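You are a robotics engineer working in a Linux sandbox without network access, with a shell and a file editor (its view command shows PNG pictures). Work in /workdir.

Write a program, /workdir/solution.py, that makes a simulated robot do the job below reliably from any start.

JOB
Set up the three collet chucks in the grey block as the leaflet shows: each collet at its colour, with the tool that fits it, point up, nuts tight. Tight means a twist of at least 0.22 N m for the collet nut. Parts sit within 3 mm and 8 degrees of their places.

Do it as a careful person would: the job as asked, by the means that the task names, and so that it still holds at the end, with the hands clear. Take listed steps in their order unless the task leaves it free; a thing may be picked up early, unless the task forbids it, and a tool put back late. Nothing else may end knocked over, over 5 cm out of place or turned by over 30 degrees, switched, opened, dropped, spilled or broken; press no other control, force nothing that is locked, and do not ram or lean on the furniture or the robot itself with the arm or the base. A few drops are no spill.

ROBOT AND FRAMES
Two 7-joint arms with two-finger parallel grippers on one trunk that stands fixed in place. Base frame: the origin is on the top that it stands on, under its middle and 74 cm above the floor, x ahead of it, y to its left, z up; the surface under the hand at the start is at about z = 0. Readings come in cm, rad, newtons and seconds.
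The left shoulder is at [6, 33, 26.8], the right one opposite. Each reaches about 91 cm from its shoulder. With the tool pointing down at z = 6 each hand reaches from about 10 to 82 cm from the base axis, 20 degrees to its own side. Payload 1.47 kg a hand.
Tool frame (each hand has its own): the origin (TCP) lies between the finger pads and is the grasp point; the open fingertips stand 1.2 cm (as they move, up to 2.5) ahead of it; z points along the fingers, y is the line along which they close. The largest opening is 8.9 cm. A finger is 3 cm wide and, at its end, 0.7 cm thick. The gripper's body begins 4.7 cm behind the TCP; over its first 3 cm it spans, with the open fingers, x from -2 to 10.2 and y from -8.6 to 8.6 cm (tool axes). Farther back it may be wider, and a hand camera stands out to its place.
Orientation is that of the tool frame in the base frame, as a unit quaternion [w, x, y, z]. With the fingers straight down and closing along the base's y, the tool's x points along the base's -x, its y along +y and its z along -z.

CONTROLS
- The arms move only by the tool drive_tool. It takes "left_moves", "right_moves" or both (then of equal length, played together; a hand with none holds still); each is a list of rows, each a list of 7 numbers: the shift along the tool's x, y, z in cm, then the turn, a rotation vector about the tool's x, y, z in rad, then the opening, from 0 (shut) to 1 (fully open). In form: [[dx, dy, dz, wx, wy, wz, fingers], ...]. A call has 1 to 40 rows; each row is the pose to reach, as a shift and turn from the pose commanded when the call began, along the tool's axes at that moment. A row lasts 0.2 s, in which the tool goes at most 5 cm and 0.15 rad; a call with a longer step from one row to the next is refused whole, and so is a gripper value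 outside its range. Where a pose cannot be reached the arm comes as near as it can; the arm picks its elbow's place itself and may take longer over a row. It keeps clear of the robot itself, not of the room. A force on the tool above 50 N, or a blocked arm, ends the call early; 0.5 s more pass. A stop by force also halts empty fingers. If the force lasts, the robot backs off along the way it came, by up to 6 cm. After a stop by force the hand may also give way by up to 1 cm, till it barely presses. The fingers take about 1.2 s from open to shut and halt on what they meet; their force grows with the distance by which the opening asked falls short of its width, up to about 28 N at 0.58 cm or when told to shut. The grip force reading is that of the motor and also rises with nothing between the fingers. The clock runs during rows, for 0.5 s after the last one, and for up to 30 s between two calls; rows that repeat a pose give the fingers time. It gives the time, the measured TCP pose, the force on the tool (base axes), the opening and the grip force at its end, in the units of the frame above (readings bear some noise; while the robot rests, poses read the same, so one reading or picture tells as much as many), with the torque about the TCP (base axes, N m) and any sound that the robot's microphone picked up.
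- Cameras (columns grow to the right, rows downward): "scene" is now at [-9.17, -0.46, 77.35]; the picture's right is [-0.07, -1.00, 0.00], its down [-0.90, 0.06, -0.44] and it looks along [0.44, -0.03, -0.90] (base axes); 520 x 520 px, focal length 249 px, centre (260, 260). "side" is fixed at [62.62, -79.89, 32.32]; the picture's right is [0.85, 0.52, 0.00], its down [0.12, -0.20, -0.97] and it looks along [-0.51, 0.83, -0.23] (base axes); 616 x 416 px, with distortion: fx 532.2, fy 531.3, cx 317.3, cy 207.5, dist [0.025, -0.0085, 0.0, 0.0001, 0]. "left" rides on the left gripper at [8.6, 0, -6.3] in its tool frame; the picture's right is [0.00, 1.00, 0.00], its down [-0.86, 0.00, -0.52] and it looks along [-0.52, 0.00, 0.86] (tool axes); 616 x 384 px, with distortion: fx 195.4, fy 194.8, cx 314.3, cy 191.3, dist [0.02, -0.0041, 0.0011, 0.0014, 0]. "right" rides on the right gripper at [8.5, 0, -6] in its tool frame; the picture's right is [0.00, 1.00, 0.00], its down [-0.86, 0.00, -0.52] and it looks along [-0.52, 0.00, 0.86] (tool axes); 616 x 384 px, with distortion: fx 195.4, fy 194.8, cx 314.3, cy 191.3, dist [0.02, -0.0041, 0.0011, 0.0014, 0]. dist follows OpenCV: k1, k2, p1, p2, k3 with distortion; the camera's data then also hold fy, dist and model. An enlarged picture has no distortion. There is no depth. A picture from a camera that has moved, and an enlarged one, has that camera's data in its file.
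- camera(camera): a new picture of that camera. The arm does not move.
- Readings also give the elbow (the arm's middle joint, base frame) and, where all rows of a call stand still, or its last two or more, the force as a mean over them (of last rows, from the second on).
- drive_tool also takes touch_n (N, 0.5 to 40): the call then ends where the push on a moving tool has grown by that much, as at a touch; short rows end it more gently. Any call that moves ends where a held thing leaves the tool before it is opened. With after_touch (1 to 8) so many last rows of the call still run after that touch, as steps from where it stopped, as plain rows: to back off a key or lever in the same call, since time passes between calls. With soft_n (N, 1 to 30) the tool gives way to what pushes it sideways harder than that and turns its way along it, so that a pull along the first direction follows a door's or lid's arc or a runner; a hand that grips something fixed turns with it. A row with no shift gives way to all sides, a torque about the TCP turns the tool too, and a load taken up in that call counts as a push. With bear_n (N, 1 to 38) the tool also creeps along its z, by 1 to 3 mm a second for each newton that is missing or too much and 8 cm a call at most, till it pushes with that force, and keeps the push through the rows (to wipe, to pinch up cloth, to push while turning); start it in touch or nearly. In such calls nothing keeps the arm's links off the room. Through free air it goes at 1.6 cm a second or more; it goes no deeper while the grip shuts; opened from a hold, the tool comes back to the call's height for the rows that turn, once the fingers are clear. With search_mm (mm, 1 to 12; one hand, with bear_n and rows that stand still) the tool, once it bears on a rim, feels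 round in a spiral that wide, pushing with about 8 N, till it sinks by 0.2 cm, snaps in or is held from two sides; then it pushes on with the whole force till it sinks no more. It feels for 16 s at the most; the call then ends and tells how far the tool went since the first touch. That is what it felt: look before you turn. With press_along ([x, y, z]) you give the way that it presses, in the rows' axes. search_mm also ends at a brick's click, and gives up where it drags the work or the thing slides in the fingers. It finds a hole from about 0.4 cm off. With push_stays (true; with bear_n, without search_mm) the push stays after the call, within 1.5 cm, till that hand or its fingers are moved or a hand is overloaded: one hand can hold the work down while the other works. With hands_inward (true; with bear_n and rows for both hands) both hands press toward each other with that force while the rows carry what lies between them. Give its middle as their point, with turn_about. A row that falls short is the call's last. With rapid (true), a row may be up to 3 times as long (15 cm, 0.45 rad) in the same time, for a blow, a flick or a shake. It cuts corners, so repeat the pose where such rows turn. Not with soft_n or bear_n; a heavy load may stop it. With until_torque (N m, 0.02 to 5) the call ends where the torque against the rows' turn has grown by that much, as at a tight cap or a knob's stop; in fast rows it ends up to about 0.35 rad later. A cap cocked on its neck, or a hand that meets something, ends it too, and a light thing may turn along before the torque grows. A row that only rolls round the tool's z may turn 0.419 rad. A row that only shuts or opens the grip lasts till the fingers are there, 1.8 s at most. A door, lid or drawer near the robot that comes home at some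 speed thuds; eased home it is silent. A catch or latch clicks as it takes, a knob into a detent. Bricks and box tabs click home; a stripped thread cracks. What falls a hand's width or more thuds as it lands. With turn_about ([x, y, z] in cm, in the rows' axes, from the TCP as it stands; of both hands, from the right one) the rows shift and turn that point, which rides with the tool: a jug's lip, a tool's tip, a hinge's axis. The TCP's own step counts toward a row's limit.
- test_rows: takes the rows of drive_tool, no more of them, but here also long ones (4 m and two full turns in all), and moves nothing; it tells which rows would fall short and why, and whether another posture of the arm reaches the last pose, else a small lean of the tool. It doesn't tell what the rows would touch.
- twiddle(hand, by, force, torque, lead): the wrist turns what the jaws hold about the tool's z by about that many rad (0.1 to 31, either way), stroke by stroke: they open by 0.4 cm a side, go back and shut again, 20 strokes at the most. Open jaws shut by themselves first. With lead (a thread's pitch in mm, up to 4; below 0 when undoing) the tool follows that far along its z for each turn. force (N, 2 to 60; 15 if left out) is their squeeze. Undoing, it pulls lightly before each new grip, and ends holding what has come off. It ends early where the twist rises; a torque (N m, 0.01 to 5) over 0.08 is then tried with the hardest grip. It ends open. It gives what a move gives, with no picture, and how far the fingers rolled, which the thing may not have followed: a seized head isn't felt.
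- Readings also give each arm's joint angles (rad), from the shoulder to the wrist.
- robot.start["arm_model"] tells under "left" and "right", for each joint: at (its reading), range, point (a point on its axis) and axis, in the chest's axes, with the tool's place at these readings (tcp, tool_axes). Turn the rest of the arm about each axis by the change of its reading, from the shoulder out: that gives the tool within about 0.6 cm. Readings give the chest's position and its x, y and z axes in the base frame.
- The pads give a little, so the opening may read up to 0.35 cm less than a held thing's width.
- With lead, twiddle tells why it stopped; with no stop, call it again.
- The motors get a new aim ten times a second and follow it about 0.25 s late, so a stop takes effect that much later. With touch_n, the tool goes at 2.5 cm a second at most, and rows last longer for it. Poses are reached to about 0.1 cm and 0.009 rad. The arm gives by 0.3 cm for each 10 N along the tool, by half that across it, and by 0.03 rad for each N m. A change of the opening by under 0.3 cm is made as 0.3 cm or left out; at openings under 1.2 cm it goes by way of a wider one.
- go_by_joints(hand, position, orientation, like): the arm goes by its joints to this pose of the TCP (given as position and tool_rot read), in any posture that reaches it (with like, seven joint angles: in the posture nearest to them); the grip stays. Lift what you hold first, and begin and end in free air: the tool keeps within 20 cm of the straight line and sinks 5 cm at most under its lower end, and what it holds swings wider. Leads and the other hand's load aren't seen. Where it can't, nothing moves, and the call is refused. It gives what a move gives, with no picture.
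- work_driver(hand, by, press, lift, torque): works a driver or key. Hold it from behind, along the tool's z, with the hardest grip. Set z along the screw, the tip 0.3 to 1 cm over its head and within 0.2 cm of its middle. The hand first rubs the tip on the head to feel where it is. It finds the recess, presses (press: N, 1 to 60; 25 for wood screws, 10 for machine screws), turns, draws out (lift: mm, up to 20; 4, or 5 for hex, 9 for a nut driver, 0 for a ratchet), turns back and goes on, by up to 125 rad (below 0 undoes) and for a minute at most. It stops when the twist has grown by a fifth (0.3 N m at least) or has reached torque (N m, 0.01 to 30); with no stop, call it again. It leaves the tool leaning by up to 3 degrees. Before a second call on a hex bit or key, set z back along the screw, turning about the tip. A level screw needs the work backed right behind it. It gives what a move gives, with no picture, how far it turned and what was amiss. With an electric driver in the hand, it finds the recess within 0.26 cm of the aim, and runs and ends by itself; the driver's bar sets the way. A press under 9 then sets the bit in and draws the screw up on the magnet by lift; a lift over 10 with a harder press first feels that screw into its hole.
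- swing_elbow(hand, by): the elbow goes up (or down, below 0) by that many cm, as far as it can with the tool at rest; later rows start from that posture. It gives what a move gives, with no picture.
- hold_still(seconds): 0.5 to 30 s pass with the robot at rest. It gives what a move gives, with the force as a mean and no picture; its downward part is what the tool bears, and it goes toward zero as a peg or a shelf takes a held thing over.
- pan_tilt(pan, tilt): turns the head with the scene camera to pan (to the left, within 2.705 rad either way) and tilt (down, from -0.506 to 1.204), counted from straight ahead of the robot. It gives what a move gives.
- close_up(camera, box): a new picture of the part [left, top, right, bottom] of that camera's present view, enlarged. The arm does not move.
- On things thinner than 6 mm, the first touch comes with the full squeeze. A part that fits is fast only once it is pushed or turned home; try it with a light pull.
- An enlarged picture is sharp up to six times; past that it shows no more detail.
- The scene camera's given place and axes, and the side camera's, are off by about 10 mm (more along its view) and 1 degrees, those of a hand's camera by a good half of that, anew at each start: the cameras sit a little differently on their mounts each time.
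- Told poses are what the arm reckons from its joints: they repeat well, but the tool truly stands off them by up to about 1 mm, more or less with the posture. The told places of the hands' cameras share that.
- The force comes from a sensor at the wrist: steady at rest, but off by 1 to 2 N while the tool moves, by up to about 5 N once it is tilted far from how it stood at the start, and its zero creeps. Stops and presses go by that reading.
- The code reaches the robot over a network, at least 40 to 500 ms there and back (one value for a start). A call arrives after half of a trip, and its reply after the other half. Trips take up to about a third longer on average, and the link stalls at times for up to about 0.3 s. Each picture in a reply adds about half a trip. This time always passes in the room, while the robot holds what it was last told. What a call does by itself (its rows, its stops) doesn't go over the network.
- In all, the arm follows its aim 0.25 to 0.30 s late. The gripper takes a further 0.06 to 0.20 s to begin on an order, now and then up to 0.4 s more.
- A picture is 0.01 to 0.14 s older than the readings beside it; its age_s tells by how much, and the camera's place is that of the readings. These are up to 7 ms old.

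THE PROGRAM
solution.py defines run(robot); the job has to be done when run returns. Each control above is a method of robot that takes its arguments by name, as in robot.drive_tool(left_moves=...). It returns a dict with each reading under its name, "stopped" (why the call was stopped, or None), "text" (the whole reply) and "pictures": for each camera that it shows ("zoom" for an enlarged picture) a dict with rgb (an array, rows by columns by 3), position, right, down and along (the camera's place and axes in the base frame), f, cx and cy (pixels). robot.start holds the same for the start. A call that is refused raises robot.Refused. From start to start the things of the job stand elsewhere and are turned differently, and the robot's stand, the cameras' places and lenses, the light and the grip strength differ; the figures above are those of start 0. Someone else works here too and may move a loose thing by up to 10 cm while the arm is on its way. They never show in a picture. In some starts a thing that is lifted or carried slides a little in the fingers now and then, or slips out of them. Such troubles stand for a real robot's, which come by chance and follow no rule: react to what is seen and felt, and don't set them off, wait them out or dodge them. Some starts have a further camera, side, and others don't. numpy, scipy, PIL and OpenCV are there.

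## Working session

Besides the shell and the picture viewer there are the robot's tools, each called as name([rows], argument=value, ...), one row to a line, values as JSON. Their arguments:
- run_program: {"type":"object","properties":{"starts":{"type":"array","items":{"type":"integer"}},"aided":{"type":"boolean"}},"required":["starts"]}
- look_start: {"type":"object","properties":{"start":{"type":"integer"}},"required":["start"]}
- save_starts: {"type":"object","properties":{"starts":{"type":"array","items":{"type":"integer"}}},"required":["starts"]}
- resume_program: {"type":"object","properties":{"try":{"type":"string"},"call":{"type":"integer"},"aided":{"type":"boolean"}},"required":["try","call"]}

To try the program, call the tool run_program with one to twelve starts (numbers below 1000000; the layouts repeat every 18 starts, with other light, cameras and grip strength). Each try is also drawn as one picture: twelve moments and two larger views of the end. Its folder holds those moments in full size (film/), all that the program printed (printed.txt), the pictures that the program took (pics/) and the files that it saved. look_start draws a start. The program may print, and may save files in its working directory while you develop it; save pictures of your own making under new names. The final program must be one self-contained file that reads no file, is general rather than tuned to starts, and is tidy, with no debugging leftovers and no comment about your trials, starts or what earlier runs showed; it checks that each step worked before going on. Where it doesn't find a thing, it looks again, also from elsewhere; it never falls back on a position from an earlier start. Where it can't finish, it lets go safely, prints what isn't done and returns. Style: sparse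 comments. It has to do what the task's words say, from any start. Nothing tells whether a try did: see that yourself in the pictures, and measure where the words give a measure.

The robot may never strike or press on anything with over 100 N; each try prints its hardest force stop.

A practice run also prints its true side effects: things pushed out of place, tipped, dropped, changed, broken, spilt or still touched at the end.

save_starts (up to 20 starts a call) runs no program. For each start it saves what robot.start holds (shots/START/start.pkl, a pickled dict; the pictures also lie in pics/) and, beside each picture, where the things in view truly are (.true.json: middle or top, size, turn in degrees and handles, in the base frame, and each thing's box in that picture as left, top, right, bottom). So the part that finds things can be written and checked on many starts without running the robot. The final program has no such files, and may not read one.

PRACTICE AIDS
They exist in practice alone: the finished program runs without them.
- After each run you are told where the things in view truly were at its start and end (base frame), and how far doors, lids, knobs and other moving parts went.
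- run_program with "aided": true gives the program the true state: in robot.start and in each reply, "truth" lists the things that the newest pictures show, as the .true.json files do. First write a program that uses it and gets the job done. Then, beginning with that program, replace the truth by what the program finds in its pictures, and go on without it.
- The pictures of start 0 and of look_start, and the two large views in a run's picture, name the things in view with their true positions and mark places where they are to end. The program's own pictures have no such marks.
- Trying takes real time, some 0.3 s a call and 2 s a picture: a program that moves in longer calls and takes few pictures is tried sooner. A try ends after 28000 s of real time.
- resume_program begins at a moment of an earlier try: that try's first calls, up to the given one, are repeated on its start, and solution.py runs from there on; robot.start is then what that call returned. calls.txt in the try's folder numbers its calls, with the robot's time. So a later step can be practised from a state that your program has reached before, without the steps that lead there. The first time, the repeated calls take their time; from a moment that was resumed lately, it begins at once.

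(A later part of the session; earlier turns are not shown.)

```bash
cd /workdir && cat src/h_job.py | sed -n 380,720p
```

```text
        thing.error = 0.2

    def drag(self, thing):
        """Draws a low part out of a cramped place with the fingertips. Tells whether it did."""
        near = self.obstacles(thing)
        low = np.ptp(apply(thing.T, thing.shape.corners)[:, 2]) < 6
        for hand in self.hands_for(thing.middle) if low else []:
            self.employ(hand, thing.middle)
            routes = drag_routes(thing, near + self.stands, lambda spot: self.awkwardness(spot, hand))
            route = hand.go(routes, self.airspace(), near)
            if route:
                _, start, end = route.poses
                pull = (end - start)[:3, 3]
                hand.set_gap(0)
                hand.feel(shifted(start, 1.5 * Z), shifted(start, -0.5 * Z), step=0.35, touch=3)
                touched = abs(hand.aim[2, 3] - start[2, 3]) < 0.4
                if touched:
                    hand.drive(between(hand.aim, shifted(hand.aim, pull), 0.35, 1), bear_n=5, press_along=hand.downward)
                    thing.T, thing.error = shifted(thing.T, pull), 2
                self.rise()
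                self.look_closely(thing)
                return touched
        return False

    def pick(self, socket):
        """Takes up the socket's next part."""
        thing, route = self.approach(socket)
        hand, world, shape, hold = self.hand, self.world, thing.shape, route.tag
        G, planned, socket.unclear = route.poses[1], thing.T, thing.holder is socket
        if thing.holder is not socket:
            world.observe(hand.camera.take(around(thing.middle, 10)))
            thing = min(self.candidates(socket), key=lambda t: norm(t.middle - thing.middle), default=None)
            G = self.regripped(G, planned, thing)
        self.tried_grips.append(G)
        way = (route.poses[0] - route.poses[1])[:3, 3]
        self.way_up = way = way / way[2]
        above = way * max(0, apply(thing.T, shape.corners)[:, 2].max() + 2 - lowest_point(G, route.width))
        if not hand.feel(shifted(G, way * (hand.aim[2, 3] - G[2, 3])), shifted(G, above)):
            raise Trouble(f"something is in the way to the {shape.name}")
        if thing.holder is not socket:
            planned = thing.T
            view = hand.camera.take(around(thing.middle, shape.span + 1))
            fitted = thing.holder or thing
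            if world.refine(fitted, view, 0.35) < 0.5 and world.refine(fitted, view, 0.7) < 0.45:
                world.forget(fitted)
                raise Trouble(f"the {shape.name} is not where it was")
            if shape is CHUCK and not thing.upright:
                thing.T = spun_to_slots(view, thing.T)
            G = self.regripped(G, planned, thing)
        flat = shape in TOOLS and not thing.upright
        hand.feel(shifted(G, above), shifted(G, -0.35 * flat * Z), step=0.35, touch=3)
        if hand.aim[2, 3] > G[2, 3] + 0.3:
            raise Trouble(f"the fingers met something at the {shape.name}")

        hand.set_gap(0)
        world.expect_in_rack(shape, False)
        if not -0.45 < hand.width - hold.width < 0.3:
            hand.set_gap(route.width + 1)
            world.forget(thing)
            raise Trouble(f"the fingers did not close on the {shape.name}")
        grip = inverse(hand.T) @ thing.T
        centre = apply(grip, Z * np.mean(hold.span))
        squared = turned(grip, swing(grip[:3, 2], unit(grip[:3, 2] * (1, 0, 1))), centre)
        hand.hold(thing, shifted(squared, -Y * centre[1]))
        self.taken_from = hand.aim
        self.rise()

    def regripped(self, G, planned, thing):
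        """The grip G, planned for the thing at another pose, moved along with it."""
        if thing:
            middle = apply(planned, thing.shape.middle)
            turn = swing(planned[:3, 2], thing.axis)
            G = shifted(turned(G, Z * turn[2], middle), thing.middle - middle)
            room = hand_gap(G, self.obstacles(thing), self.hand.width)
            if norm(thing.middle - middle) < 1.5 and norm(turn) < 0.25 and room > -0.1:
                return G
        raise Trouble("a part has been moved")

    def measure_grip(self, view):
        """Finds how the held part sits between the fingers."""
        hand, shape, believed = self.hand, self.hand.held.shape, self.hand.held.T
        halves = [(m, np.maximum(corners, (0, -99, -99)), n) for m, corners, n in fingers_shape(hand.width).pieces]
        near_half = Shape("fingers", DARK, halves, [None])
        hidden = cv2.dilate(near_half.paint(view.linkage().astype(np.uint8), view, hand.T, 1), np.ones((7, 7))) > 0
        masks = self.world.backdrop(view, hand.held), hidden
        ends = apply(inverse(hand.T) @ believed, np.linspace(0, shape.length, 30)[:, None] * Z)
        pivot = hand.T @ pose(ends[norm(ends - Z * (tip_reach(hand.width) - 1.2), axis=1).argmin()])
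        tilts = 0, *np.outer((0.1, 0.2, 0.33, 0.5, 0.7), (1, -1)).ravel()
        slips = itertools.product((0, 0.45, 0.9, 1.35, -0.45), tilts)
        starts = [turned(shifted(believed, -Z * slide), pivot[:3, 1] * tilt, pivot[:3, 3])
                  for slide, tilt in sorted(slips, key=lambda slip: abs(slip[0] - 0.2) + 5 * abs(slip[1]))]
        spread = 0.2, 0.05, 0.3, 0.01, 0.05, 0.01, 0.05 * (shape is CHUCK)
        T, support = fit_pose(view, shape, starts[:1], pivot, spread, 0.3, masks, even=True)
        if support < 0.8:
            slipped = fit_pose(view, shape, starts[1:], pivot, spread, 0.3, masks, enough=0.8, even=True)
            T, support = slipped if slipped[1] > support + 0.08 else (T, support)
        tilt = angle_between(T[:3, 2], believed[:3, 2])
        if support > 0.55 + 0.3 * tilt:
            if tilt < 0.3:
                T = likeliest_grip(believed, T, shape.length, view.T[:3, 3], pivot)
            hand.hold(hand.held, inverse(hand.T) @ (hollow_end_down(view, T, hidden) if shape is NUT else T))

    def let_go(self):
        thing = self.hand.disown()
        self.hand.set_gap(self.hand.width + PLAY)
        return thing

    def rest_routes(self, socket, thing, grip, width):
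        """Routes that stand or lay a held thing on a free spot from which it can be taken to the socket."""
        shape, spots, seat = thing.shape, GRID.reshape(-1, 3), self.seat_pose(socket, 0)[:3, 3]
        solids = self.obstacles(thing) + self.stands
        cost = (np.maximum(0, 7 + shape.span - clearance(spots[:, None] + Z, 0, solids, 13)) / 2
                + norm(spots - seat, axis=1) / 30 + 9 * (1 - cv2.blur(self.bare, (3, 3)).ravel())
                + sum(self.awkwardness(spots, hand) for hand in (self.hand, self.hands_for(seat)[0])))
        tilts = ([(0, 80), (0, -80), (0, 0)] if shape is CHUCK else
                 [(0, 90), (0, -90), (3, 60), (3, -60)] if shape in TOOLS else [(0, 0), (3, 90), (3, -90)])
        routes = []
        for k, (extra, tilt), yaw in itertools.product(np.argsort(cost)[:5], tilts, range(0, 360, 45)):
            T = shape.settled(pose(turn=facing(rad(yaw), pitch_of(grip[:3, 2]) + rad(tilt))) @ grip)
            T = shifted(T, spots[k] - apply(T, shape.middle) * (1, 1, 0))
            G = T @ inverse(grip)
            if lean(G) < rad(63):
                wrists = spots[k] + np.outer((8, 16), unit(T[:3, 2] + Z)) + 3 * Z
                extra += max(0, 5 - clearance(wrists, 5, solids))
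                G = shifted(G, Z * max(0, 0.3 - lowest_point(G, width)))
                routes.append(descent(cost[k] - cost.min() + extra + lean(G), G, width, shape.balls(grip)))
        return routes

    def free_hand(self, socket):
        """Gets the hand empty and into the airspace. What it holds is set down, or else put back."""
        hand = self.hand
        self.rise()
        if hand.held:
            self.measure_grip(hand.camera.take(apply(hand.held.T, hand.held.shape.corners)))
            routes = self.rest_routes(socket, hand.held, hand.grip, hand.width)
            routes.append(descent(9, self.taken_from, hand.width, hand.load))
            route = hand.go(routes, self.airspace(), self.obstacles())
            below = shifted(route.poses[1], -Z) if route else shifted(hand.aim, -Z * hand.aim[2, 3])
            hand.feel(below, step=0.35, touch=3)
            thing = self.let_go()
            thing.T, thing.error = thing.shape.settled(thing.T, self.world.berth(thing.shape, thing.T)[0]), 0.7
            self.rise()

    # -- putting in

    def seat_routes(self, socket, grip, width):
        """Routes that take a part so gripped to its seat, tagged with its spin; a chuck's slots go over the keys."""
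        shape, seat, entry, drop = socket.part
        over_seat = self.seat_pose(socket, seat + drop)
        return [descent(2.5 * (shape is CHUCK and spin % 180 > 0), over_seat @ pose(turn=turn) @ inverse(grip),
                        width, shape.balls(grip), entry + 3.5 - seat - drop, turn)
                for spin in range(0, 360, 15) for turn in [rot(Z * rad(spin))]]

    def insert(self, socket):
        """Lowers the held part into its place and lets go of it. Tells whether it was felt to be home."""
        hand, part = self.hand, socket.part
        for _ in range(4):
            route = hand.go(self.seat_routes(socket, hand.grip, hand.width), self.airspace(), self.obstacles())
            if not route:
                raise Trouble(f"the {part.shape.name} has to be taken anew for the {socket.name} place")
            mouth = self.seat_pose(socket, part.entry)[:3, 3]
            view = hand.camera.take(np.vstack([apply(hand.held.T, part.shape.corners + 0.5 * Z), around(mouth, 1.5),
                                               around(mouth * (1, 1, 0) + 7 * Z, 3.5)]))
            self.measure_grip(view)
            self.locate(socket, view)
            G = self.seat_pose(socket, part.seat) @ pose(turn=route.tag) @ inverse(hand.grip)
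            off = inverse(route.poses[1]) @ shifted(G, Z * part.drop)
            if norm(off[:3, 3]) < 1.2 and norm(rotvec(off[:3, :3])) < 0.1:
                keyed = part.shape is CHUCK and abs(route.tag[0, 1]) < 0.1 and hand.width < 4
                short = self.lower(socket, G, keyed)
                if short < part.drop + 0.3:
                    self.let_go().holder = socket
                    self.rise(min(8, part.shape.length + 1.5) if part.shape is not NUT else 8)
                    return abs(short) < 0.25
                self.rise(part.entry + 3 - hand.held.T[2, 3])
        socket.unclear = True
        raise Trouble(f"the {part.shape.name} does not go in at {socket.name}")

    def lower(self, socket, G, keyed):
        """Feels the held part down to its seat at G. Gives how far above that it stays; infinite if it slid aside."""
        hand, part = self.hand, socket.part

        def short():
            return hand.held.T[2, 3] - part.seat

        def over(T, rise=0.0):
            return shifted(T, Z * (hand.aim[2, 3] - T[2, 3] + rise))

        hand.feel(over(G), shifted(G, -Z * 0.6), step=0.3)
        if short() > part.drop + 0.3 and short() < part.entry - part.seat + 0.6:
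            hand.drive([hand.aim] * 3, bear_n=6, search_mm=4, press_along=hand.downward)
            if norm((hand.aim - G)[:2, 3]) > 0.65:
                return np.inf
        for angle in (3, -3, 6, -6) if keyed else ():
            if 0.68 < short() < 1.1:
                again = turned(G, Z * rad(angle), self.seat_pose(socket, 0)[:3, 3])
                hand.drive(paced(hand.aim, [over(hand.aim, 0.8), over(again, 0.8)], 0.6, 0.05))
                hand.feel(shifted(again, -Z * 0.6), step=0.25)
        return short()

    def sight(self, socket, part, view, felt_home):
        """Where a picture shows the part standing in the socket, and how well it bears that out."""
        shape, seat = part.shape, self.seat_pose(socket, part.seat)
        shown = 3.5 if felt_home and shape in TOOLS else 1.2
        top = shape.cut({CHUCK: 4.75, NUT: 0}.get(shape, shape.length - shown))
        rises = [0] if felt_home else (0, ON_KEYS) if shape is CHUCK else np.arange(0, part.entry - part.seat, 0.5)
        thing = next((t for t in self.world.every(shape) if t.holder is socket), None) or Thing(shape, seat)
        spread = 0.04, 0.04, 0.03 if felt_home else 0.3, 0, 0, 0, 0.1 * (shape is CHUCK)
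        masks = self.world.masks(view, thing)
        T, support = fit_pose(view, top, [shifted(seat, Z * z) for z in rises], seat, spread, 0.25, masks, 0.8)
        rise = T[2, 3] - part.seat
        if rise > 0.25 and shape is CHUCK:
            T = spun_to_slots(view, shifted(T, Z * (ON_KEYS - rise)))
        if rise > 0.25 and shape is NUT:
            T = hollow_end_down(view, T, masks[1])
        return T, support

    def examine(self, socket, part, felt_home=False):
        """Looks at a part in the socket, from elsewhere too unless it is plainly home. Gives its pose, or None."""
        top = self.seat_pose(socket, part.seat + part.shape.length)[:3, 3]
        best, points = (None, 0.5), np.vstack([around(top - z * Z, 3.2) for z in (0, 3)])
        for k in range(4):
            view = self.look(top - Z, 21, 6, 50) if k else self.hand.camera.take(points)
            if view:
                T, support = self.sight(socket, part, view, felt_home and k < 2)
                if support > 0.6 and T[2, 3] < part.seat + 0.25:
                    return T
                best = max(best, (T, support), key=lambda seen: seen[1])
                if k and best[1] > 0.6 and (part.shape is CHUCK or k > 1):
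                    break
        return best[0]

    def confirm(self, socket, felt_home):
        """Checks that the socket's next part is home, and counts it as done."""
        part, world = socket.part, self.world
        T, socket.unclear = self.examine(socket, part, felt_home), False
        world.things = [t for t in world.things if not (t.shape is part.shape and t.holder is socket)]
        if T is None:
            world.last_seen[part.shape] = self.seat_pose(socket, 0)[:3, 3]
            raise Trouble(f"the {part.shape.name} is not in its place")
        if T[2, 3] > part.seat + 0.25:
            world.things.append(Thing(part.shape, T, holder=socket))
            raise Trouble(f"the {part.shape.name} stands too high")
        world.due[part.shape] -= 1
        socket.filled, socket.vain_searches, self.tried_grips = socket.filled + 1, 0, []
        if socket.stack:
            socket.stack.shape = socket.shape()
        else:
            socket.stack = Thing(socket.shape(), self.seat_pose(socket, 0), holder=socket)
            world.things.append(socket.stack)

    def fill(self, socket):
        """Tries to get the socket's next part seated."""
        self.world.doubted = []
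        for _ in range(7):
            if socket.vain_searches > 3:
                break
            try:
                self.free_hand(socket)
                if socket.unclear and self.world.missing(socket.part.shape):
                    return self.confirm(socket, False)
                self.pick(socket)
                return self.confirm(socket, self.insert(socket))
            except Trouble as trouble:
                print(f"{socket.name}: {trouble}")
                if isinstance(trouble, Lost):
                    socket.unclear = norm((trouble.thing.middle - self.seat_pose(socket, 0)[:3, 3])[:2]) < 3
                    self.give_up_on(trouble.thing)

    def give_up_on(self, thing):
        """Takes note of a part that has slipped out, and gets the hand clear of it."""
        world = self.world
        world.forget(thing)
        world.fallen.add(thing.shape)
        world.expect_in_rack(thing.shape, any(norm((rack.middle - thing.middle)[:2]) < 6 for rack in world.every(RACK)))
        self.hand.set_gap(OPENING / 2)
        self.rise(5)
        self.hand.rest(2)

    def twist(self, socket, by):
        """Grips the socket's nut and turns it on or, below 0, back. Tells whether it has come tight."""
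        nut, hold = socket.parts[3], holds(NUT, False)[0]
        seat = self.seat_pose(socket, nut.seat)[:3, 3]
        routes = [descent(0, grip_pose(facing(rad(yaw)), seat, Z, hold), hold.width, rise=7.5)
                  for yaw in range(0, 360, 15)]
        for hand in self.hands_for(seat):
            self.employ(hand, seat)
            route = hand.go(routes, self.airspace(), self.obstacles(socket.stack))
            if route:
                break
        else:
            raise Trouble(f"the nut at {socket.name} is out of reach")
        hand.set_gap(route.width)
        self.locate(socket, hand.camera.take(np.vstack([around(seat + z * Z, 3) for z in (-3.5, 3)])))
        off, why = self.seat_pose(socket, nut.seat)[:3, 3] - seat, None
        if hand.feel(*[shifted(T, off) for T in route.poses]):
            for _ in range(3 if by > 0 else 1):
                why = why or hand.call("twiddle", hand=hand.name, by=by, force=25, torque=TWIST,
                                       lead=THREAD_PITCH * np.sign(by))["stopped"]
                hand.aim = hand.T
            hand.set_gap(route.width)
        self.rise(7.5)
        return "torque asked for" in (why or "")

    def tighten(self, socket):
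        """Tries to run the nut down and twist it tight. One that binds too high is backed off."""
        for _ in range(2):
            try:
                self.rise()
                if self.twist(socket, 25):
                    T = self.examine(socket, socket.parts[3]._replace(seat=NUT_TIGHT))
                    socket.tight = T is not None and T[2, 3] < NUT_TIGHT + 0.3
                    if socket.tight:
                        socket.stack.shape = socket.shape()
                        return
                    self.twist(socket, -10)
            except Trouble as trouble:
                print(f"{socket.name}: {trouble}")

    def withdraw(self):
        """Sets down what is still held, and takes both hands clear."""
        socket = next((socket for socket in self.sockets if not socket.tight), self.sockets[0])
        for step, argument in [(self.free_hand, socket)] * 2 + [(self.park, self.hand), (self.park, self.hand.other)]:
            try:
                step(argument)
            except (Trouble, self.hand.robot.Refused) as trouble:
                print(f"While withdrawing: {trouble}.")


def run(robot):
    job = Job(robot)
    try:
        job.do()
    except (Trouble, robot.Refused) as trouble:
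        print(f"Stopped: {trouble}.")
    job.withdraw()
    print("Not done: " + ", ".join(job.undone()) + "." if job.undone() else "All three chucks are set up.")
```

```bash
cd /workdir && cat src/g_world.py
```

```text
# ---------------------------------------------------------------- keeping track of the things

class Thing:
    """A shape at pose T, known to about error cm. It rests on the table unless it has a holder."""

    def __init__(self, shape, T, error=0.1, holder=None, merit=0.0):
        self.shape, self.T, self.error, self.holder = shape, T, error, holder
        self.merit, self.support = merit, 0.0

    middle = property(lambda self: apply(self.T, self.shape.middle))
    axis = property(lambda self: self.T[:3, 2])
    upright = property(lambda self: self.T[2, 2] > 0.9)
    faint = property(lambda self: self.upright and self.shape.key == GLINT)  # it mirrors the table; only its tip glints

    def solids(self, doubt=1.0):
        return [Solid(self.T @ T, half, min(self.error, doubt)) for T, half in self.shape.bulk]


def stances(shape, view, spot, floor):
    """Groups of poses in which a shape can rest at that height with its key material at that pixel, and their odds."""
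    def placed(turn):
        T = shape.settled(pose(turn=turn), floor) if shape.round else pose(turn=turn)
        anchor = apply(T, shape.anchor)
        return shifted(T, view.at_height(spot, anchor[2]) - anchor)

    if not shape.round:
        yaws = range(0, 180, 6) if shape.key == WOOD else range(-40, 41, 5)
        return [(1, [placed(rot(Z * rad(yaw))) for yaw in yaws])]
    lean = rot(Y * rad(80 if shape is CHUCK else 90))
    groups = [(0.95 if shape is CHUCK else 0.8, [placed(rot(Z * rad(half + yaw)) @ lean) for yaw in range(0, 180, 15)])
              for half in (0, 180)]
    spins = range(0, 180, 15) if shape is CHUCK else [0]
    groups.append((0.8 if shape in TOOLS else 1, [placed(rot(Z * rad(spin))) for spin in spins]))
    return groups + ([(0.8, [placed(rot(X * np.pi))])] if shape is NUT or shape in COLLETS else [])


class World:
    def __init__(self):
        self.things, self.in_rack, self.fallen = [], list(TOOLS), set()
        self.confirmed, self.earlier, self.doubted, self.last_seen = [], [], [], {}
        self.due = {shape: shape.count for shape in [BLOCK, LEAFLET, CARRIER, RACK, CHUCK, NUT] + COLLETS + TOOLS}

    def every(self, shape):
        return [thing for thing in self.things if thing.shape is shape]

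    def missing(self, shape):
        return len(self.every(shape)) < self.due[shape]

    def expect_in_rack(self, shape, there):
        self.in_rack = [tool for tool in TOOLS if (there if tool is shape else tool in self.in_rack)]

    def forget(self, thing):
        self.things = [t for t in self.things if thing not in (t, t.holder)]
        self.doubted.append(thing)
        self.last_seen[thing.shape] = thing.middle

    def cluster(self, thing):
        """A part and, the nearest first, the loose ones that may keep the fingers from it."""
        near = [t for t in self.things if t is not thing and t.shape.round and not t.holder
                and clearance(t.middle[None], t.shape.span, thing.solids()) < 3]
        return [thing] + sorted(near, key=lambda t: norm(t.middle - thing.middle))

    def solids(self, *left_out):
        return [solid for thing in self.things if thing not in left_out for solid in thing.solids()]

    @property
    def centre(self):
        """The middle of the work: the grey block, once it has been found."""
        return next((block.T[:3, 3] for block in self.every(BLOCK)), np.array([28.0, -8, 0]))

    def inset(self, points):
        """How far inside the bench's edge the points lie."""
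        return ((40.5, 68) - np.abs(points - self.centre - 6 * X)[..., :2]).min(-1)

    def backdrop(self, view, *left_out):
        """The material that each pixel should show without those things. Fallen parts may lie at the leaflet."""
        def area(shape, T):
            return cv2.dilate(shape.paint(np.zeros_like(image), view, T, 1), np.ones((7, 7))) > 0

        image = np.where(self.inset(view.ground) > 0, TABLE, UNKNOWN).astype(np.uint8)
        things = [thing for thing in self.things if thing not in left_out]
        for thing in sorted(things, key=lambda t: (t.shape.round, -norm(t.middle - view.T[:3, 3]))):
            if thing.shape is BLOCK:
                image[area(BLOCK, thing.T)] = SLATE
            thing.shape.paint(image, view, thing.T)
            if thing.shape is LEAFLET:
                image[area(PRINT if self.fallen else LEAFLET, thing.T)] = UNKNOWN
        image[view.blocked] = UNKNOWN
        return image

    def masks(self, view, thing):
        """What lies behind the thing in this picture, and what hides it."""
        eye = view.T[:3, 3]
        sight = np.linspace(eye, thing.middle, 20)
        in_the_way = [solid for solid in view.robot if solid.distance(sight).min() < thing.shape.span + 1]
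        hidden = view.covered(in_the_way).astype(np.uint8)
        for other in self.things:
            if other is not thing and other.shape.round and norm(other.middle - eye) < norm(thing.middle - eye):
                other.shape.paint(hidden, view, other.T, 1)
        return self.backdrop(view, thing), cv2.dilate(hidden, np.ones((5, 5))) > 0

    def screened(self, thing, eye):
        """The share of a part that the blocks hide from the eye. The leaflet is hidden unless it faces the eye."""
        if thing.shape is LEAFLET:
            return float(unit(eye - thing.middle) @ thing.T[:3, :3] @ (-0.88, 0, 0.47) < 0.35)
        points = apply(thing.T, thing.shape.corners[::5])
        points = points[points[:, 2] > sum(self.berth(thing.shape, thing.T))]
        rays = np.linspace(points, points + 15 * unit(eye - points), 16, axis=1)[:, 1:]
        screens = [solid for t in self.things if t.shape in TOPS for solid in t.solids(0)]
        return (clearance(rays, 0, screens) < 0).mean() if thing.shape.round and len(points) else 0.0

    def berth(self, shape, T):
        """The height that a thing there rests on, and how much of its length is sunk in a hole."""
        for stand in self.things if shape.round else []:
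            x, y, _ = apply(inverse(stand.T) @ T, shape.middle)
            half_x, half_y, top = TOPS.get(stand.shape, (0, 0, 0))
            if abs(x) < half_x and abs(y) < half_y:
                if T[2, 2] > 0.9 and stand.shape is CARRIER and shape is CHUCK:
                    return 0.6, 4.8
                if T[2, 2] > 0.9 and stand.shape is RACK and shape in TOOLS and np.hypot(x, wrap(y, RACK_PITCH)) < 0.5:
                    return 0.5, 2.5
                return top * (shape in self.fallen), 0.0
        return 0.0, 0.0

    def floors(self, shape, view, spot):
        """The heights that a thing seen at that pixel may rest on; one that has fallen may lie on top of another."""
        stands = [(t, TOPS[t.shape][2]) for t in self.things if shape in self.fallen and t.shape in TOPS]
        return [0.0] + [top for t, top in stands
                        if clearance(view.at_height(spot, top + shape.span)[None], 0, t.solids(), 9) < 2 * shape.span]

    def refine(self, thing, view, reach):
        """Fits a resting thing's pose to the picture's edges. Gives the share of its outline that they bear out."""
        shape, start, middle = thing.shape, thing.T, thing.middle
        lying = abs(start[2, 2]) < 0.9
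        floor, sunk = self.berth(shape, start)
        across = unit(np.cross(Z, thing.axis))

        def moved(p):
            T = turned(turned(start, thing.axis * p[4], middle), Z * p[2] + across * p[3], middle)
            T = shifted(T, (p[0], p[1], 0))
            return shape.settled(T, floor) if shape.round else T

        spread = (1, 1, 0.2 * (lying or shape is CHUCK or not shape.round), *[0.15 * (lying and shape is CHUCK)] * 2)
        shown = LYING_CHUCK if lying and shape is CHUCK else shape.cut(sunk)
        masks = self.masks(view, thing)
        p, support = fit(view, shown, moved, spread, reach, masks)
        thing.T = moved(p)
        if lying and shape in TOOLS:
            thing.T = point_forward(view, shape, thing.T)
        if shape is NUT and support > 0.4:
            thing.T = hollow_end_down(view, thing.T, masks[1])
        for other in self.things:
            if other.holder is thing:
                other.T = thing.T @ inverse(start) @ other.T
        return support

    def register(self, view):
        """Makes a picture and the grey block agree; the less certain one gives way more."""
        for block in self.every(BLOCK):
            known, error = block.T, view.error_at(block.middle)
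            if view.inside(view.project(block.middle)) and self.refine(block, view, 0.3 + error + block.error) > 0.5:
                weight = block.error ** 2 / (block.error ** 2 + error ** 2)
                turn, eye = swing(known[:3, 0], block.T[:3, 0]), view.T[:3, 3]
                known = turned(shifted(known, weight * (block.T - known)[:3, 3]), weight * turn, block.middle)
                block.error = min(block.error, max(0.8 * error, np.sqrt(weight) * error))
                view.T = turned(view.T, swing(unit(block.middle - eye), unit(apply(known, BLOCK.middle) - eye)), eye)
            block.T = known

    def follow_leaflet(self, view):
        """Moves the leaflet's foot to where the picture shows the bare table end; it is light and easily pushed."""
        for leaflet in [t for t in self.every(LEAFLET) if not self.screened(t, view.T[:3, 3])]:
            moves = np.array(list(itertools.product(np.arange(-9, 9.1, 0.5), range(-6, 7), range(-16, 17, 2))))
            poses = np.array([leaflet.T @ pose((x, y, 0), rot(Z * rad(yaw))) for x, y, yaw in moves])
            uv = view.project(place_balls(poses, LEAFLET_FOOT))
            seen = view.inside(uv) & (lookup(self.backdrop(view, leaflet), uv) == TABLE)
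            wrong = np.abs(lookup(view.likeness[TABLE], uv) - (LEAFLET_FOOT[:, 2] == 0))
            wrong = ((wrong * seen).sum(1) + 1) / (seen.sum(1) + 2)
            effort = norm(moves * (1, 1, 0.3), axis=1)
            best, here = (wrong + 0.012 * effort).argmin(), effort.argmin()
            if min(seen[[best, here]].mean(1)) > 0.2 and wrong[best] < 0.2:
                leaflet.T = poses[best]

    def observe(self, view):
        """Brings what is known up to date with a picture. Things seen better than before are found afresh."""
        self.register(view)
        self.follow_leaflet(view)
        self.confirmed, self.earlier = [], []
        for thing in [t for t in self.things if not t.holder and t.shape is not BLOCK]:
            if not view.inside(view.project(thing.middle), -view.scale(thing.middle) * thing.shape.span / 2):
                continue
            error = view.error_at(thing.middle)
            match = Evidence(view, self.backdrop(view, thing)).match(thing.shape, [thing.T], 0.3 + error + thing.error)
            if thing.faint and match.share < 0.3:
                continue
            if match.seen > (0.45 if thing.shape is LEAFLET else 0.85) and self.screened(thing, view.T[:3, 3]) < 0.5:
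                moved = norm(match.T - thing.T) > 0.5 + error + thing.error
                if match.share < 0.15 and match.bare > 0.5 or match.share < -0.05:
                    self.things.remove(thing)
                    self.last_seen[thing.shape] = thing.middle
                elif match.share < 0.3 or error < 0.8 * thing.error or moved:
                    self.things.remove(thing)
                    self.earlier.append(thing)
                else:
                    self.confirmed.append(thing)
        for shapes in ALIKE:
            self.discover(view, shapes)
            for thing in [t for t in self.earlier if t.shape in shapes]:
                if self.missing(thing.shape) and all(norm(t.middle - thing.middle) > thing.shape.radius
                                                     for t in self.things if t.shape in shapes):
                    self.things.append(thing)
            if RACK in shapes:
                self.stock_rack(view)

    def stock_rack(self, view):
        """Puts the tools that have not been taken yet in the drill block's holes."""
        rack = next((thing for thing in self.confirmed if thing.shape is RACK), None)
        if not rack or not self.in_rack:
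            return
        holes = [rack.T @ pose((0, k * RACK_PITCH, 0.5)) for k in (-1, 0, 1)]
        earlier = [thing for thing in self.things if thing.shape in self.in_rack]
        self.things = [thing for thing in self.things if thing not in earlier]
        evidence = Evidence(view, self.backdrop(view))
        shares = {shape: np.array([evidence.match(shape, [T], 0.2).share for T in holes])
                  for shape in self.in_rack + [BORE]}
        for tool in earlier:
            shares[tool.shape] += [0.6 * tool.merit * (norm((tool.T - T)[:3, 3]) < 2) for T in holes]
        order = max(itertools.permutations(range(3)),
                    key=lambda holes: sum(shares[shape][k] for shape, k in zip(self.in_rack + [BORE] * 2, holes)))
        for shape, k in zip(self.in_rack, order):
            if shape in self.fallen and shares[BORE][k] > max(0.3, shares[shape][k]):
                self.expect_in_rack(shape, False)
            else:
                self.things.append(Thing(shape, holes[k], rack.error, rack, shares[shape][k]))

    def discover(self, view, shapes):
        """Adds the things of these shapes (with one key material) that the picture shows and that were not expected."""
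        missing = [s for s in shapes if self.missing(s) and s not in self.in_rack]
        shapes = [s for s in shapes if s in missing or self.due[s] and s not in TOOLS + [BLOCK, LEAFLET]]
        if not shapes:
            return
        evidence = Evidence(view, self.backdrop(view))
        for spot in evidence.spots(shapes[0], 4 + 3 * len(shapes), 0.07 if missing else 0.3):
            thing = self.explain(view, evidence, shapes, spot)
            if thing and sum(t.shape is thing.shape and norm(t.middle - thing.middle) < 2.5 for t in self.doubted) < 2:
                if not self.missing(thing.shape):
                    stale = [t for t in self.every(thing.shape) if t not in self.confirmed and not t.holder]
                    if not stale or thing.support < 0.7:
                        continue
                    self.things.remove(min(stale, key=lambda t: norm(t.middle - thing.middle)))
                self.things.append(thing)
                self.confirmed.append(thing)
                evidence = Evidence(view, self.backdrop(view))

    def has_room(self, thing):
        """Tells whether a thing can be there, given those that are sure; chucks and tools may stand in their stands."""
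        def nested(a, b):
            return a.upright and b.shape is (CARRIER if a.shape is CHUCK else RACK if a.shape in self.in_rack else None)

        sure = [t for t in self.things if t in self.confirmed or t.holder or t.shape in (BLOCK, LEAFLET)]
        solids = [solid for t in sure if not (nested(t, thing) or nested(thing, t)) for solid in t.solids(0)]
        return clearance(thing.middle + np.outer((-0.3, 0, 0.3), thing.axis * thing.shape.length), 0, solids) > 0

    def explain(self, view, evidence, shapes, spot):
        """The thing that best accounts for what the picture shows at that spot, if any does."""
        matches = []
        for shape in shapes:
            again = [(1.05, [t.T]) for t in self.earlier if t.shape is shape
                     and norm(view.project(apply(t.T, shape.anchor)) - spot) < 0.5 * shape.span * view.scale(t.middle)]
            anew = [group for floor in self.floors(shape, view, spot) for group in stances(shape, view, spot, floor)]
            for odds, poses in again + anew:
                match = evidence.match(shape, poses, 0.3 * shape.span + 0.4 * shape.leeway)
                if match.share > 0.1:
                    T = shape.settled(match.T, self.berth(shape, match.T)[0]) if shape.round else match.T
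                    match = evidence.match(shape, [T], 0.15 * shape.span)
                    if match.share > 0.25 and match.seen > (0.25 if shape is LEAFLET else 0.75):
                        matches.append((odds, match))
        best, top = None, max([odds * match.gain for odds, match in matches], default=0)
        for odds, match in matches:
            if odds * match.gain < 0.65 * top:
                continue
            shape = match.shape
            thing = Thing(shape, match.T, view.error_at(apply(match.T, shape.middle)) + 0.5 * (1 - match.seen))
            thing.support = self.refine(thing, view, 0.12 * shape.span)
            thing.merit = odds * match.gain * thing.support
            least = 0.35 if thing.faint or shape is LEAFLET else 0.45 if shape.round else 0.57
            plain = thing.support > least and thing.support + min(match.share, 0.8) - match.clutter > 0.8
            possible = self.has_room(thing) and self.screened(thing, view.T[:3, 3]) < 0.6
            if plain and possible and (best is None or thing.merit > best.merit):
                best = thing
        return best
```

```bash
cd /workdir && cat ed.py && cat t11.py && cat fake.py | head -80
```

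```text
def sub(f,a,b,n=1):
    f=f if '/' in f or f.endswith('.py') else [x for x in __import__('glob').glob('/workdir/src/*.py') if x.split('/')[-1].startswith(f)][0]
    s=open(f).read(); assert s.count(a)>=1,(f,a); assert n==0 or s.count(a)==n,(f,a,s.count(a)); open(f,'w').write(s.replace(a,b))
def cut(f,a,b,new):
    f=f if '/' in f or f.endswith('.py') else [x for x in __import__('glob').glob('/workdir/src/*.py') if x.split('/')[-1].startswith(f)][0]
    s=open(f).read(); i=s.index(a); j=s.index(b,i+1) if b else len(s); open(f,'w').write(s[:i]+new+s[j:])
# fallen parts rolled against things: python3 t11.py STAGE SEEDS [v]
from fake import *
import fake, multiprocessing as mp
cv2.setNumThreads(1)
_feel=Hand.feel
def feel(h,*goals,**k):
    if sys._getframe(1).f_code.co_name=='drag': goals=goals[:-1]+(shifted(goals[-1],.5*Z),)
    return _feel(h,*goals,**k)
Hand.feel=feel
def forget(w,t): say('!! forget',t.shape.name)
World.forget=forget
_drag=Job.drag
def drag(j,t):
    m=t.middle; r=_drag(j,t); say('DRAG',r,t.shape.name,m,t.middle); return r
Job.drag=drag
def gap(t,solids):
    b=t.shape.balls(t.T); pts=apply(t.T,t.shape.corners); mid=np.vstack([pts,(pts+np.roll(pts,48,0))/2,(pts+3*np.roll(pts,48,0))/4]); return clearance(mid,0,solids)
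def case(a):
    stage,seed=a; rng=np.random.default_rng(seed); n=int(rng.integers(18)); k=int(rng.integers(3)); r,j=make(n); W=j.world
    for s in j.sockets:
        for st in range(stage+(j.sockets.index(s)<k)):
            t=W.every(s.part.shape)[0]; t.holder=s; t.T=j.seat_pose(s,s.part.seat); W.expect_in_rack(t.shape,False); j.confirm(s,True)
    s=j.sockets[k]; sh=s.part.shape; t=j.candidates(s)[0]; t.holder=None; W.expect_in_rack(sh,False); W.fallen.add(sh)
    solids=[x for u in W.things if u is not t for x in u.solids(0)]+j.stands; a0,b0=t.middle*(1,1,0),j.seat_pose(s,0)[:3,3]
    for _ in range(999):
        p=a0+(b0-a0)*rng.uniform(0,.9)+rng.normal(0,2,3)*(1,1,0); yaw=rng.uniform(0,6.28)
        R=rot(Z*yaw)@rot(Y*rad(74 if sh is CHUCK else 90)); T=sh.settled(pose(turn=R)); t.T=shifted(T,p-apply(T,sh.middle)*(1,1,0))
        if gap(t,solids)>.1: break
    for _ in range(int(rng.uniform(0,20)/.2)):
        old=t.T; t.T=shifted(old,.2*heading(yaw+np.pi/2))
        if gap(t,solids)<0:
            for d in(.03,-.03):
                t.T=turned(shifted(old,.1*heading(yaw+np.pi/2)),Z*d,apply(old,sh.middle))
                if gap(t,solids)>=0: yaw+=d; break
            else: t.T=old; break
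    near=min([(gap(t,u.solids(0)),u.shape.name) for u in W.things if u is not t]+[(gap(t,j.stands),'stand')])
    others=[u for u in W.every(sh) if u is not t]; j.candidates=lambda so:[t] if t.holder in(None,so) else []
    for u in W.things:
        if u.shape is not LEAFLET: u.error=rng.uniform(.1,.2)
    m=t.middle; LOG.clear(); t0=time.time(); j.fill(s)
    ok=s.filled>stage; dr=sum('DRAG True' in l for l in LOG)
    return ok,dr,f'{"ok  " if ok else "FAIL"} seed {seed} layout {n} {sh.name} at {m[:2].round(1)} yaw {np.degrees(yaw)%360:.0f} near {near[1]} {near[0]:.1f} drags {dr} {time.time()-t0:.0f}s'+(''.join('\n    '+l for l in LOG[:40]) if 'v' in sys.argv else '')
if __name__=='__main__':
    A=[(int(sys.argv[1]),s) for s in np.ravel(eval(sys.argv[2])).tolist()]
    with mp.Pool(2) as p: res=p.map(case,A,1)
    print('\n'.join(r[2] for r in res if not r[0] or 'v' in sys.argv)); print('ok',sum(r[0] for r in res),'of',len(res),'with drags',sum(r[0] and r[1]>0 for r in res))
# kinematic stand-in for planning tests:  python3 fake.py LAYOUTS
import sys,json
import lg; from lg import *
def truth(n):
    T={}
    for f in glob.glob(f'/workdir/shots/{n%18}/pics/*.true.json'):
        for t in json.load(open(f))['things']: T[t['name'],tuple(np.round(t['centre']))]=t
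    return list(T.values())
def true_things(n,rng):
    out=[]
    for t in truth(n):
        sh=BY.get(t['name'],BLOCK); R=rot(Z*rad(t['yaw']+(90 if sh in(CARRIER,RACK,LEAFLET,CHUCK) else 0)))
        if t['tilt']>45: R=rot(Z*rad(LYING.get((n,round(t['centre'][0])),t['yaw'])))@rot(Y*rad(t['tilt']))@rot(Z*rng.uniform(0,0.001))
        T=pose(np.array(t['centre'])-R@Z*sh.length/2,R)
        if t['tilt']>45: T=sh.settled(T)
        if sh is LEAFLET: T[2,3]=0
        out.append(Thing(sh,T,0.3))
    return out
LYING={(0, 21): 130, (4, 29): 2, (4, 26): -46, (6, 15): 61, (7, 19): 144, (10, 23): -175, (11, 18): -176, (11, 37): 17, (14, 50): 31, (16, 26): 111}
BLOCKS={0:(27,-5),1:(27,5),2:(27,-20),3:(22,-30),4:(27,-25),5:(27,5),6:(22,-20),7:(22,-10),8:(27,-15),9:(27,-15),10:(27,5),11:(27,-15),12:(27,-15),13:(27,-5),14:(27,-10),15:(27,-5),16:(27,-10),17:(27,-15)}
class Refused(Exception): pass
class Fake:
    Refused=Refused
    def __init__(s,n):
        s.start=pickle.load(open(f'/workdir/shots/{n}/start.pkl','rb')); s.t=0; s.calls=0; s.job=None
        chest=pose(s.start["chest position"], np.transpose(s.start["chest axes"]))
        s.ch={h:Chain(s.start['arm_model'][h],chest) for h in('left','right')}
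        s.q={h:np.array(s.start[h+'_joint angles']) for h in s.ch}; s.w={h:8.88 for h in s.ch}; s.grab=3; s.start.update(s.read())
    def T(s,h): return s.ch[h].tools(s.q[h][None])[0]
    def read(s,stopped=None):
        r=dict(stopped=stopped,text=''); s.calls+=1
        for h in s.ch:
            T=s.T(h); x,y,z,w=Rotation.from_matrix(T[:3,:3]).as_quat()
            r.update({h+'_position':T[:3,3],h+'_tool_rot':[w,x,y,z],h+'_joint angles':s.q[h],h+'_width':s.w[h],h+'_ft_force':[0,0,0],h+'_torque':[0,0,0]})
        return r
    def play(s,a):
        h='left' if 'left_moves' in a else 'right'; rows=np.array(a[h+'_moves']); T0=s.T(h); q=s.q[h][None]; ok=True; last=T0
        for r in rows:
            T=T0@pose(r[:3],rot(r[3:6]))
            for U in between(last,T,3,.15): q,m=s.ch[h].solve(q,U[None],4)
            ok&=m[0]<.3; last=T
        return h,q[0],ok,rows
    def drive_tool(s,**a):
        h,q,ok,rows=s.play(a); s.q[h]=q; s.t+=.2*len(rows)+.8
        P=[pose()]+[pose(r[:3],rot(r[3:6])) for r in rows]
        for A,B in zip(P,P[1:]):
            D=inverse(A)@B; assert norm(D[:3,3])<=5 and norm(rotvec(D[:3,:3]))<=.15,D
        if not ok: say('   fell short')
        s.w[h]=rows[-1,6]*8.88 or s.grab
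        return s.read()
    def test_rows(s,**a): return dict(text='every row is in reach' if s.play(a)[2] else 'short')
    def go_by_joints(s,hand,position,orientation,like):
        w,x,y,z=orientation; q,m=s.ch[hand].solve(np.array([like]),pose(position,Rotation.from_quat([x,y,z,w]).as_matrix())[None],10)
        s.t+=3; s.q[hand]=q[0]; return s.read()
    def hold_still(s,seconds): s.t+=seconds; return s.read()
    def twiddle(s,**a): s.t+=80; return s.read('torque asked for')
LOG=[]
def say(*a): LOG.append(' '.join(map(str,a))); VERBOSE and print(*a)
VERBOSE=False
lg.print=lambda *a:say('!!',*a)
Camera.take=lambda s,p:View.__new__(View)
View.T=np.eye(4)
World.observe=lambda s,v:None
World.refine=lambda s,*a:1.0
Job.locate=lambda *a:None
lg.spun_to_slots=lambda v,T:T
Job.measure_grip=lambda *a:1.0
Job.examine=lambda j,s,p,f=0:j.seat_pose(s,p.seat)
Camera.calibrate=lambda s,p:setattr(s,'calibrated',True)
Job.employ=lambda j,h,p:j.use(h)
_pick=Job.pick
def pick(j,s,*a): say('== pick',s.name,s.part.shape.name); return _pick(j,s,*a)
Job.pick=pick
_go=Hand.go
def go(h,routes,*a,**k):
    t=time.time(); r=_go(h,routes,*a,**k); c=sys._getframe(1).f_code.co_name
    if r and isinstance(r.tag,Hold): h.robot.grab=r.tag.width
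    if c!='park' or not r: say(('go' if r and r.cost<4 else '!! go'),c,h.name,f'FAILED {len(routes)}' if not r else f'{r.poses[-1][:3,3].round(1)} yaw {np.degrees(bearing(-r.poses[-1][:3,0])):.0f} pitch {np.degrees(np.arcsin(np.clip(r.poses[-1][2,0],-1,1))):.0f} cost {r.cost:.1f} J6 {h.q[5]:.1f}',f'{time.time()-t:.1f}s')
    return r
Hand.go=go
```

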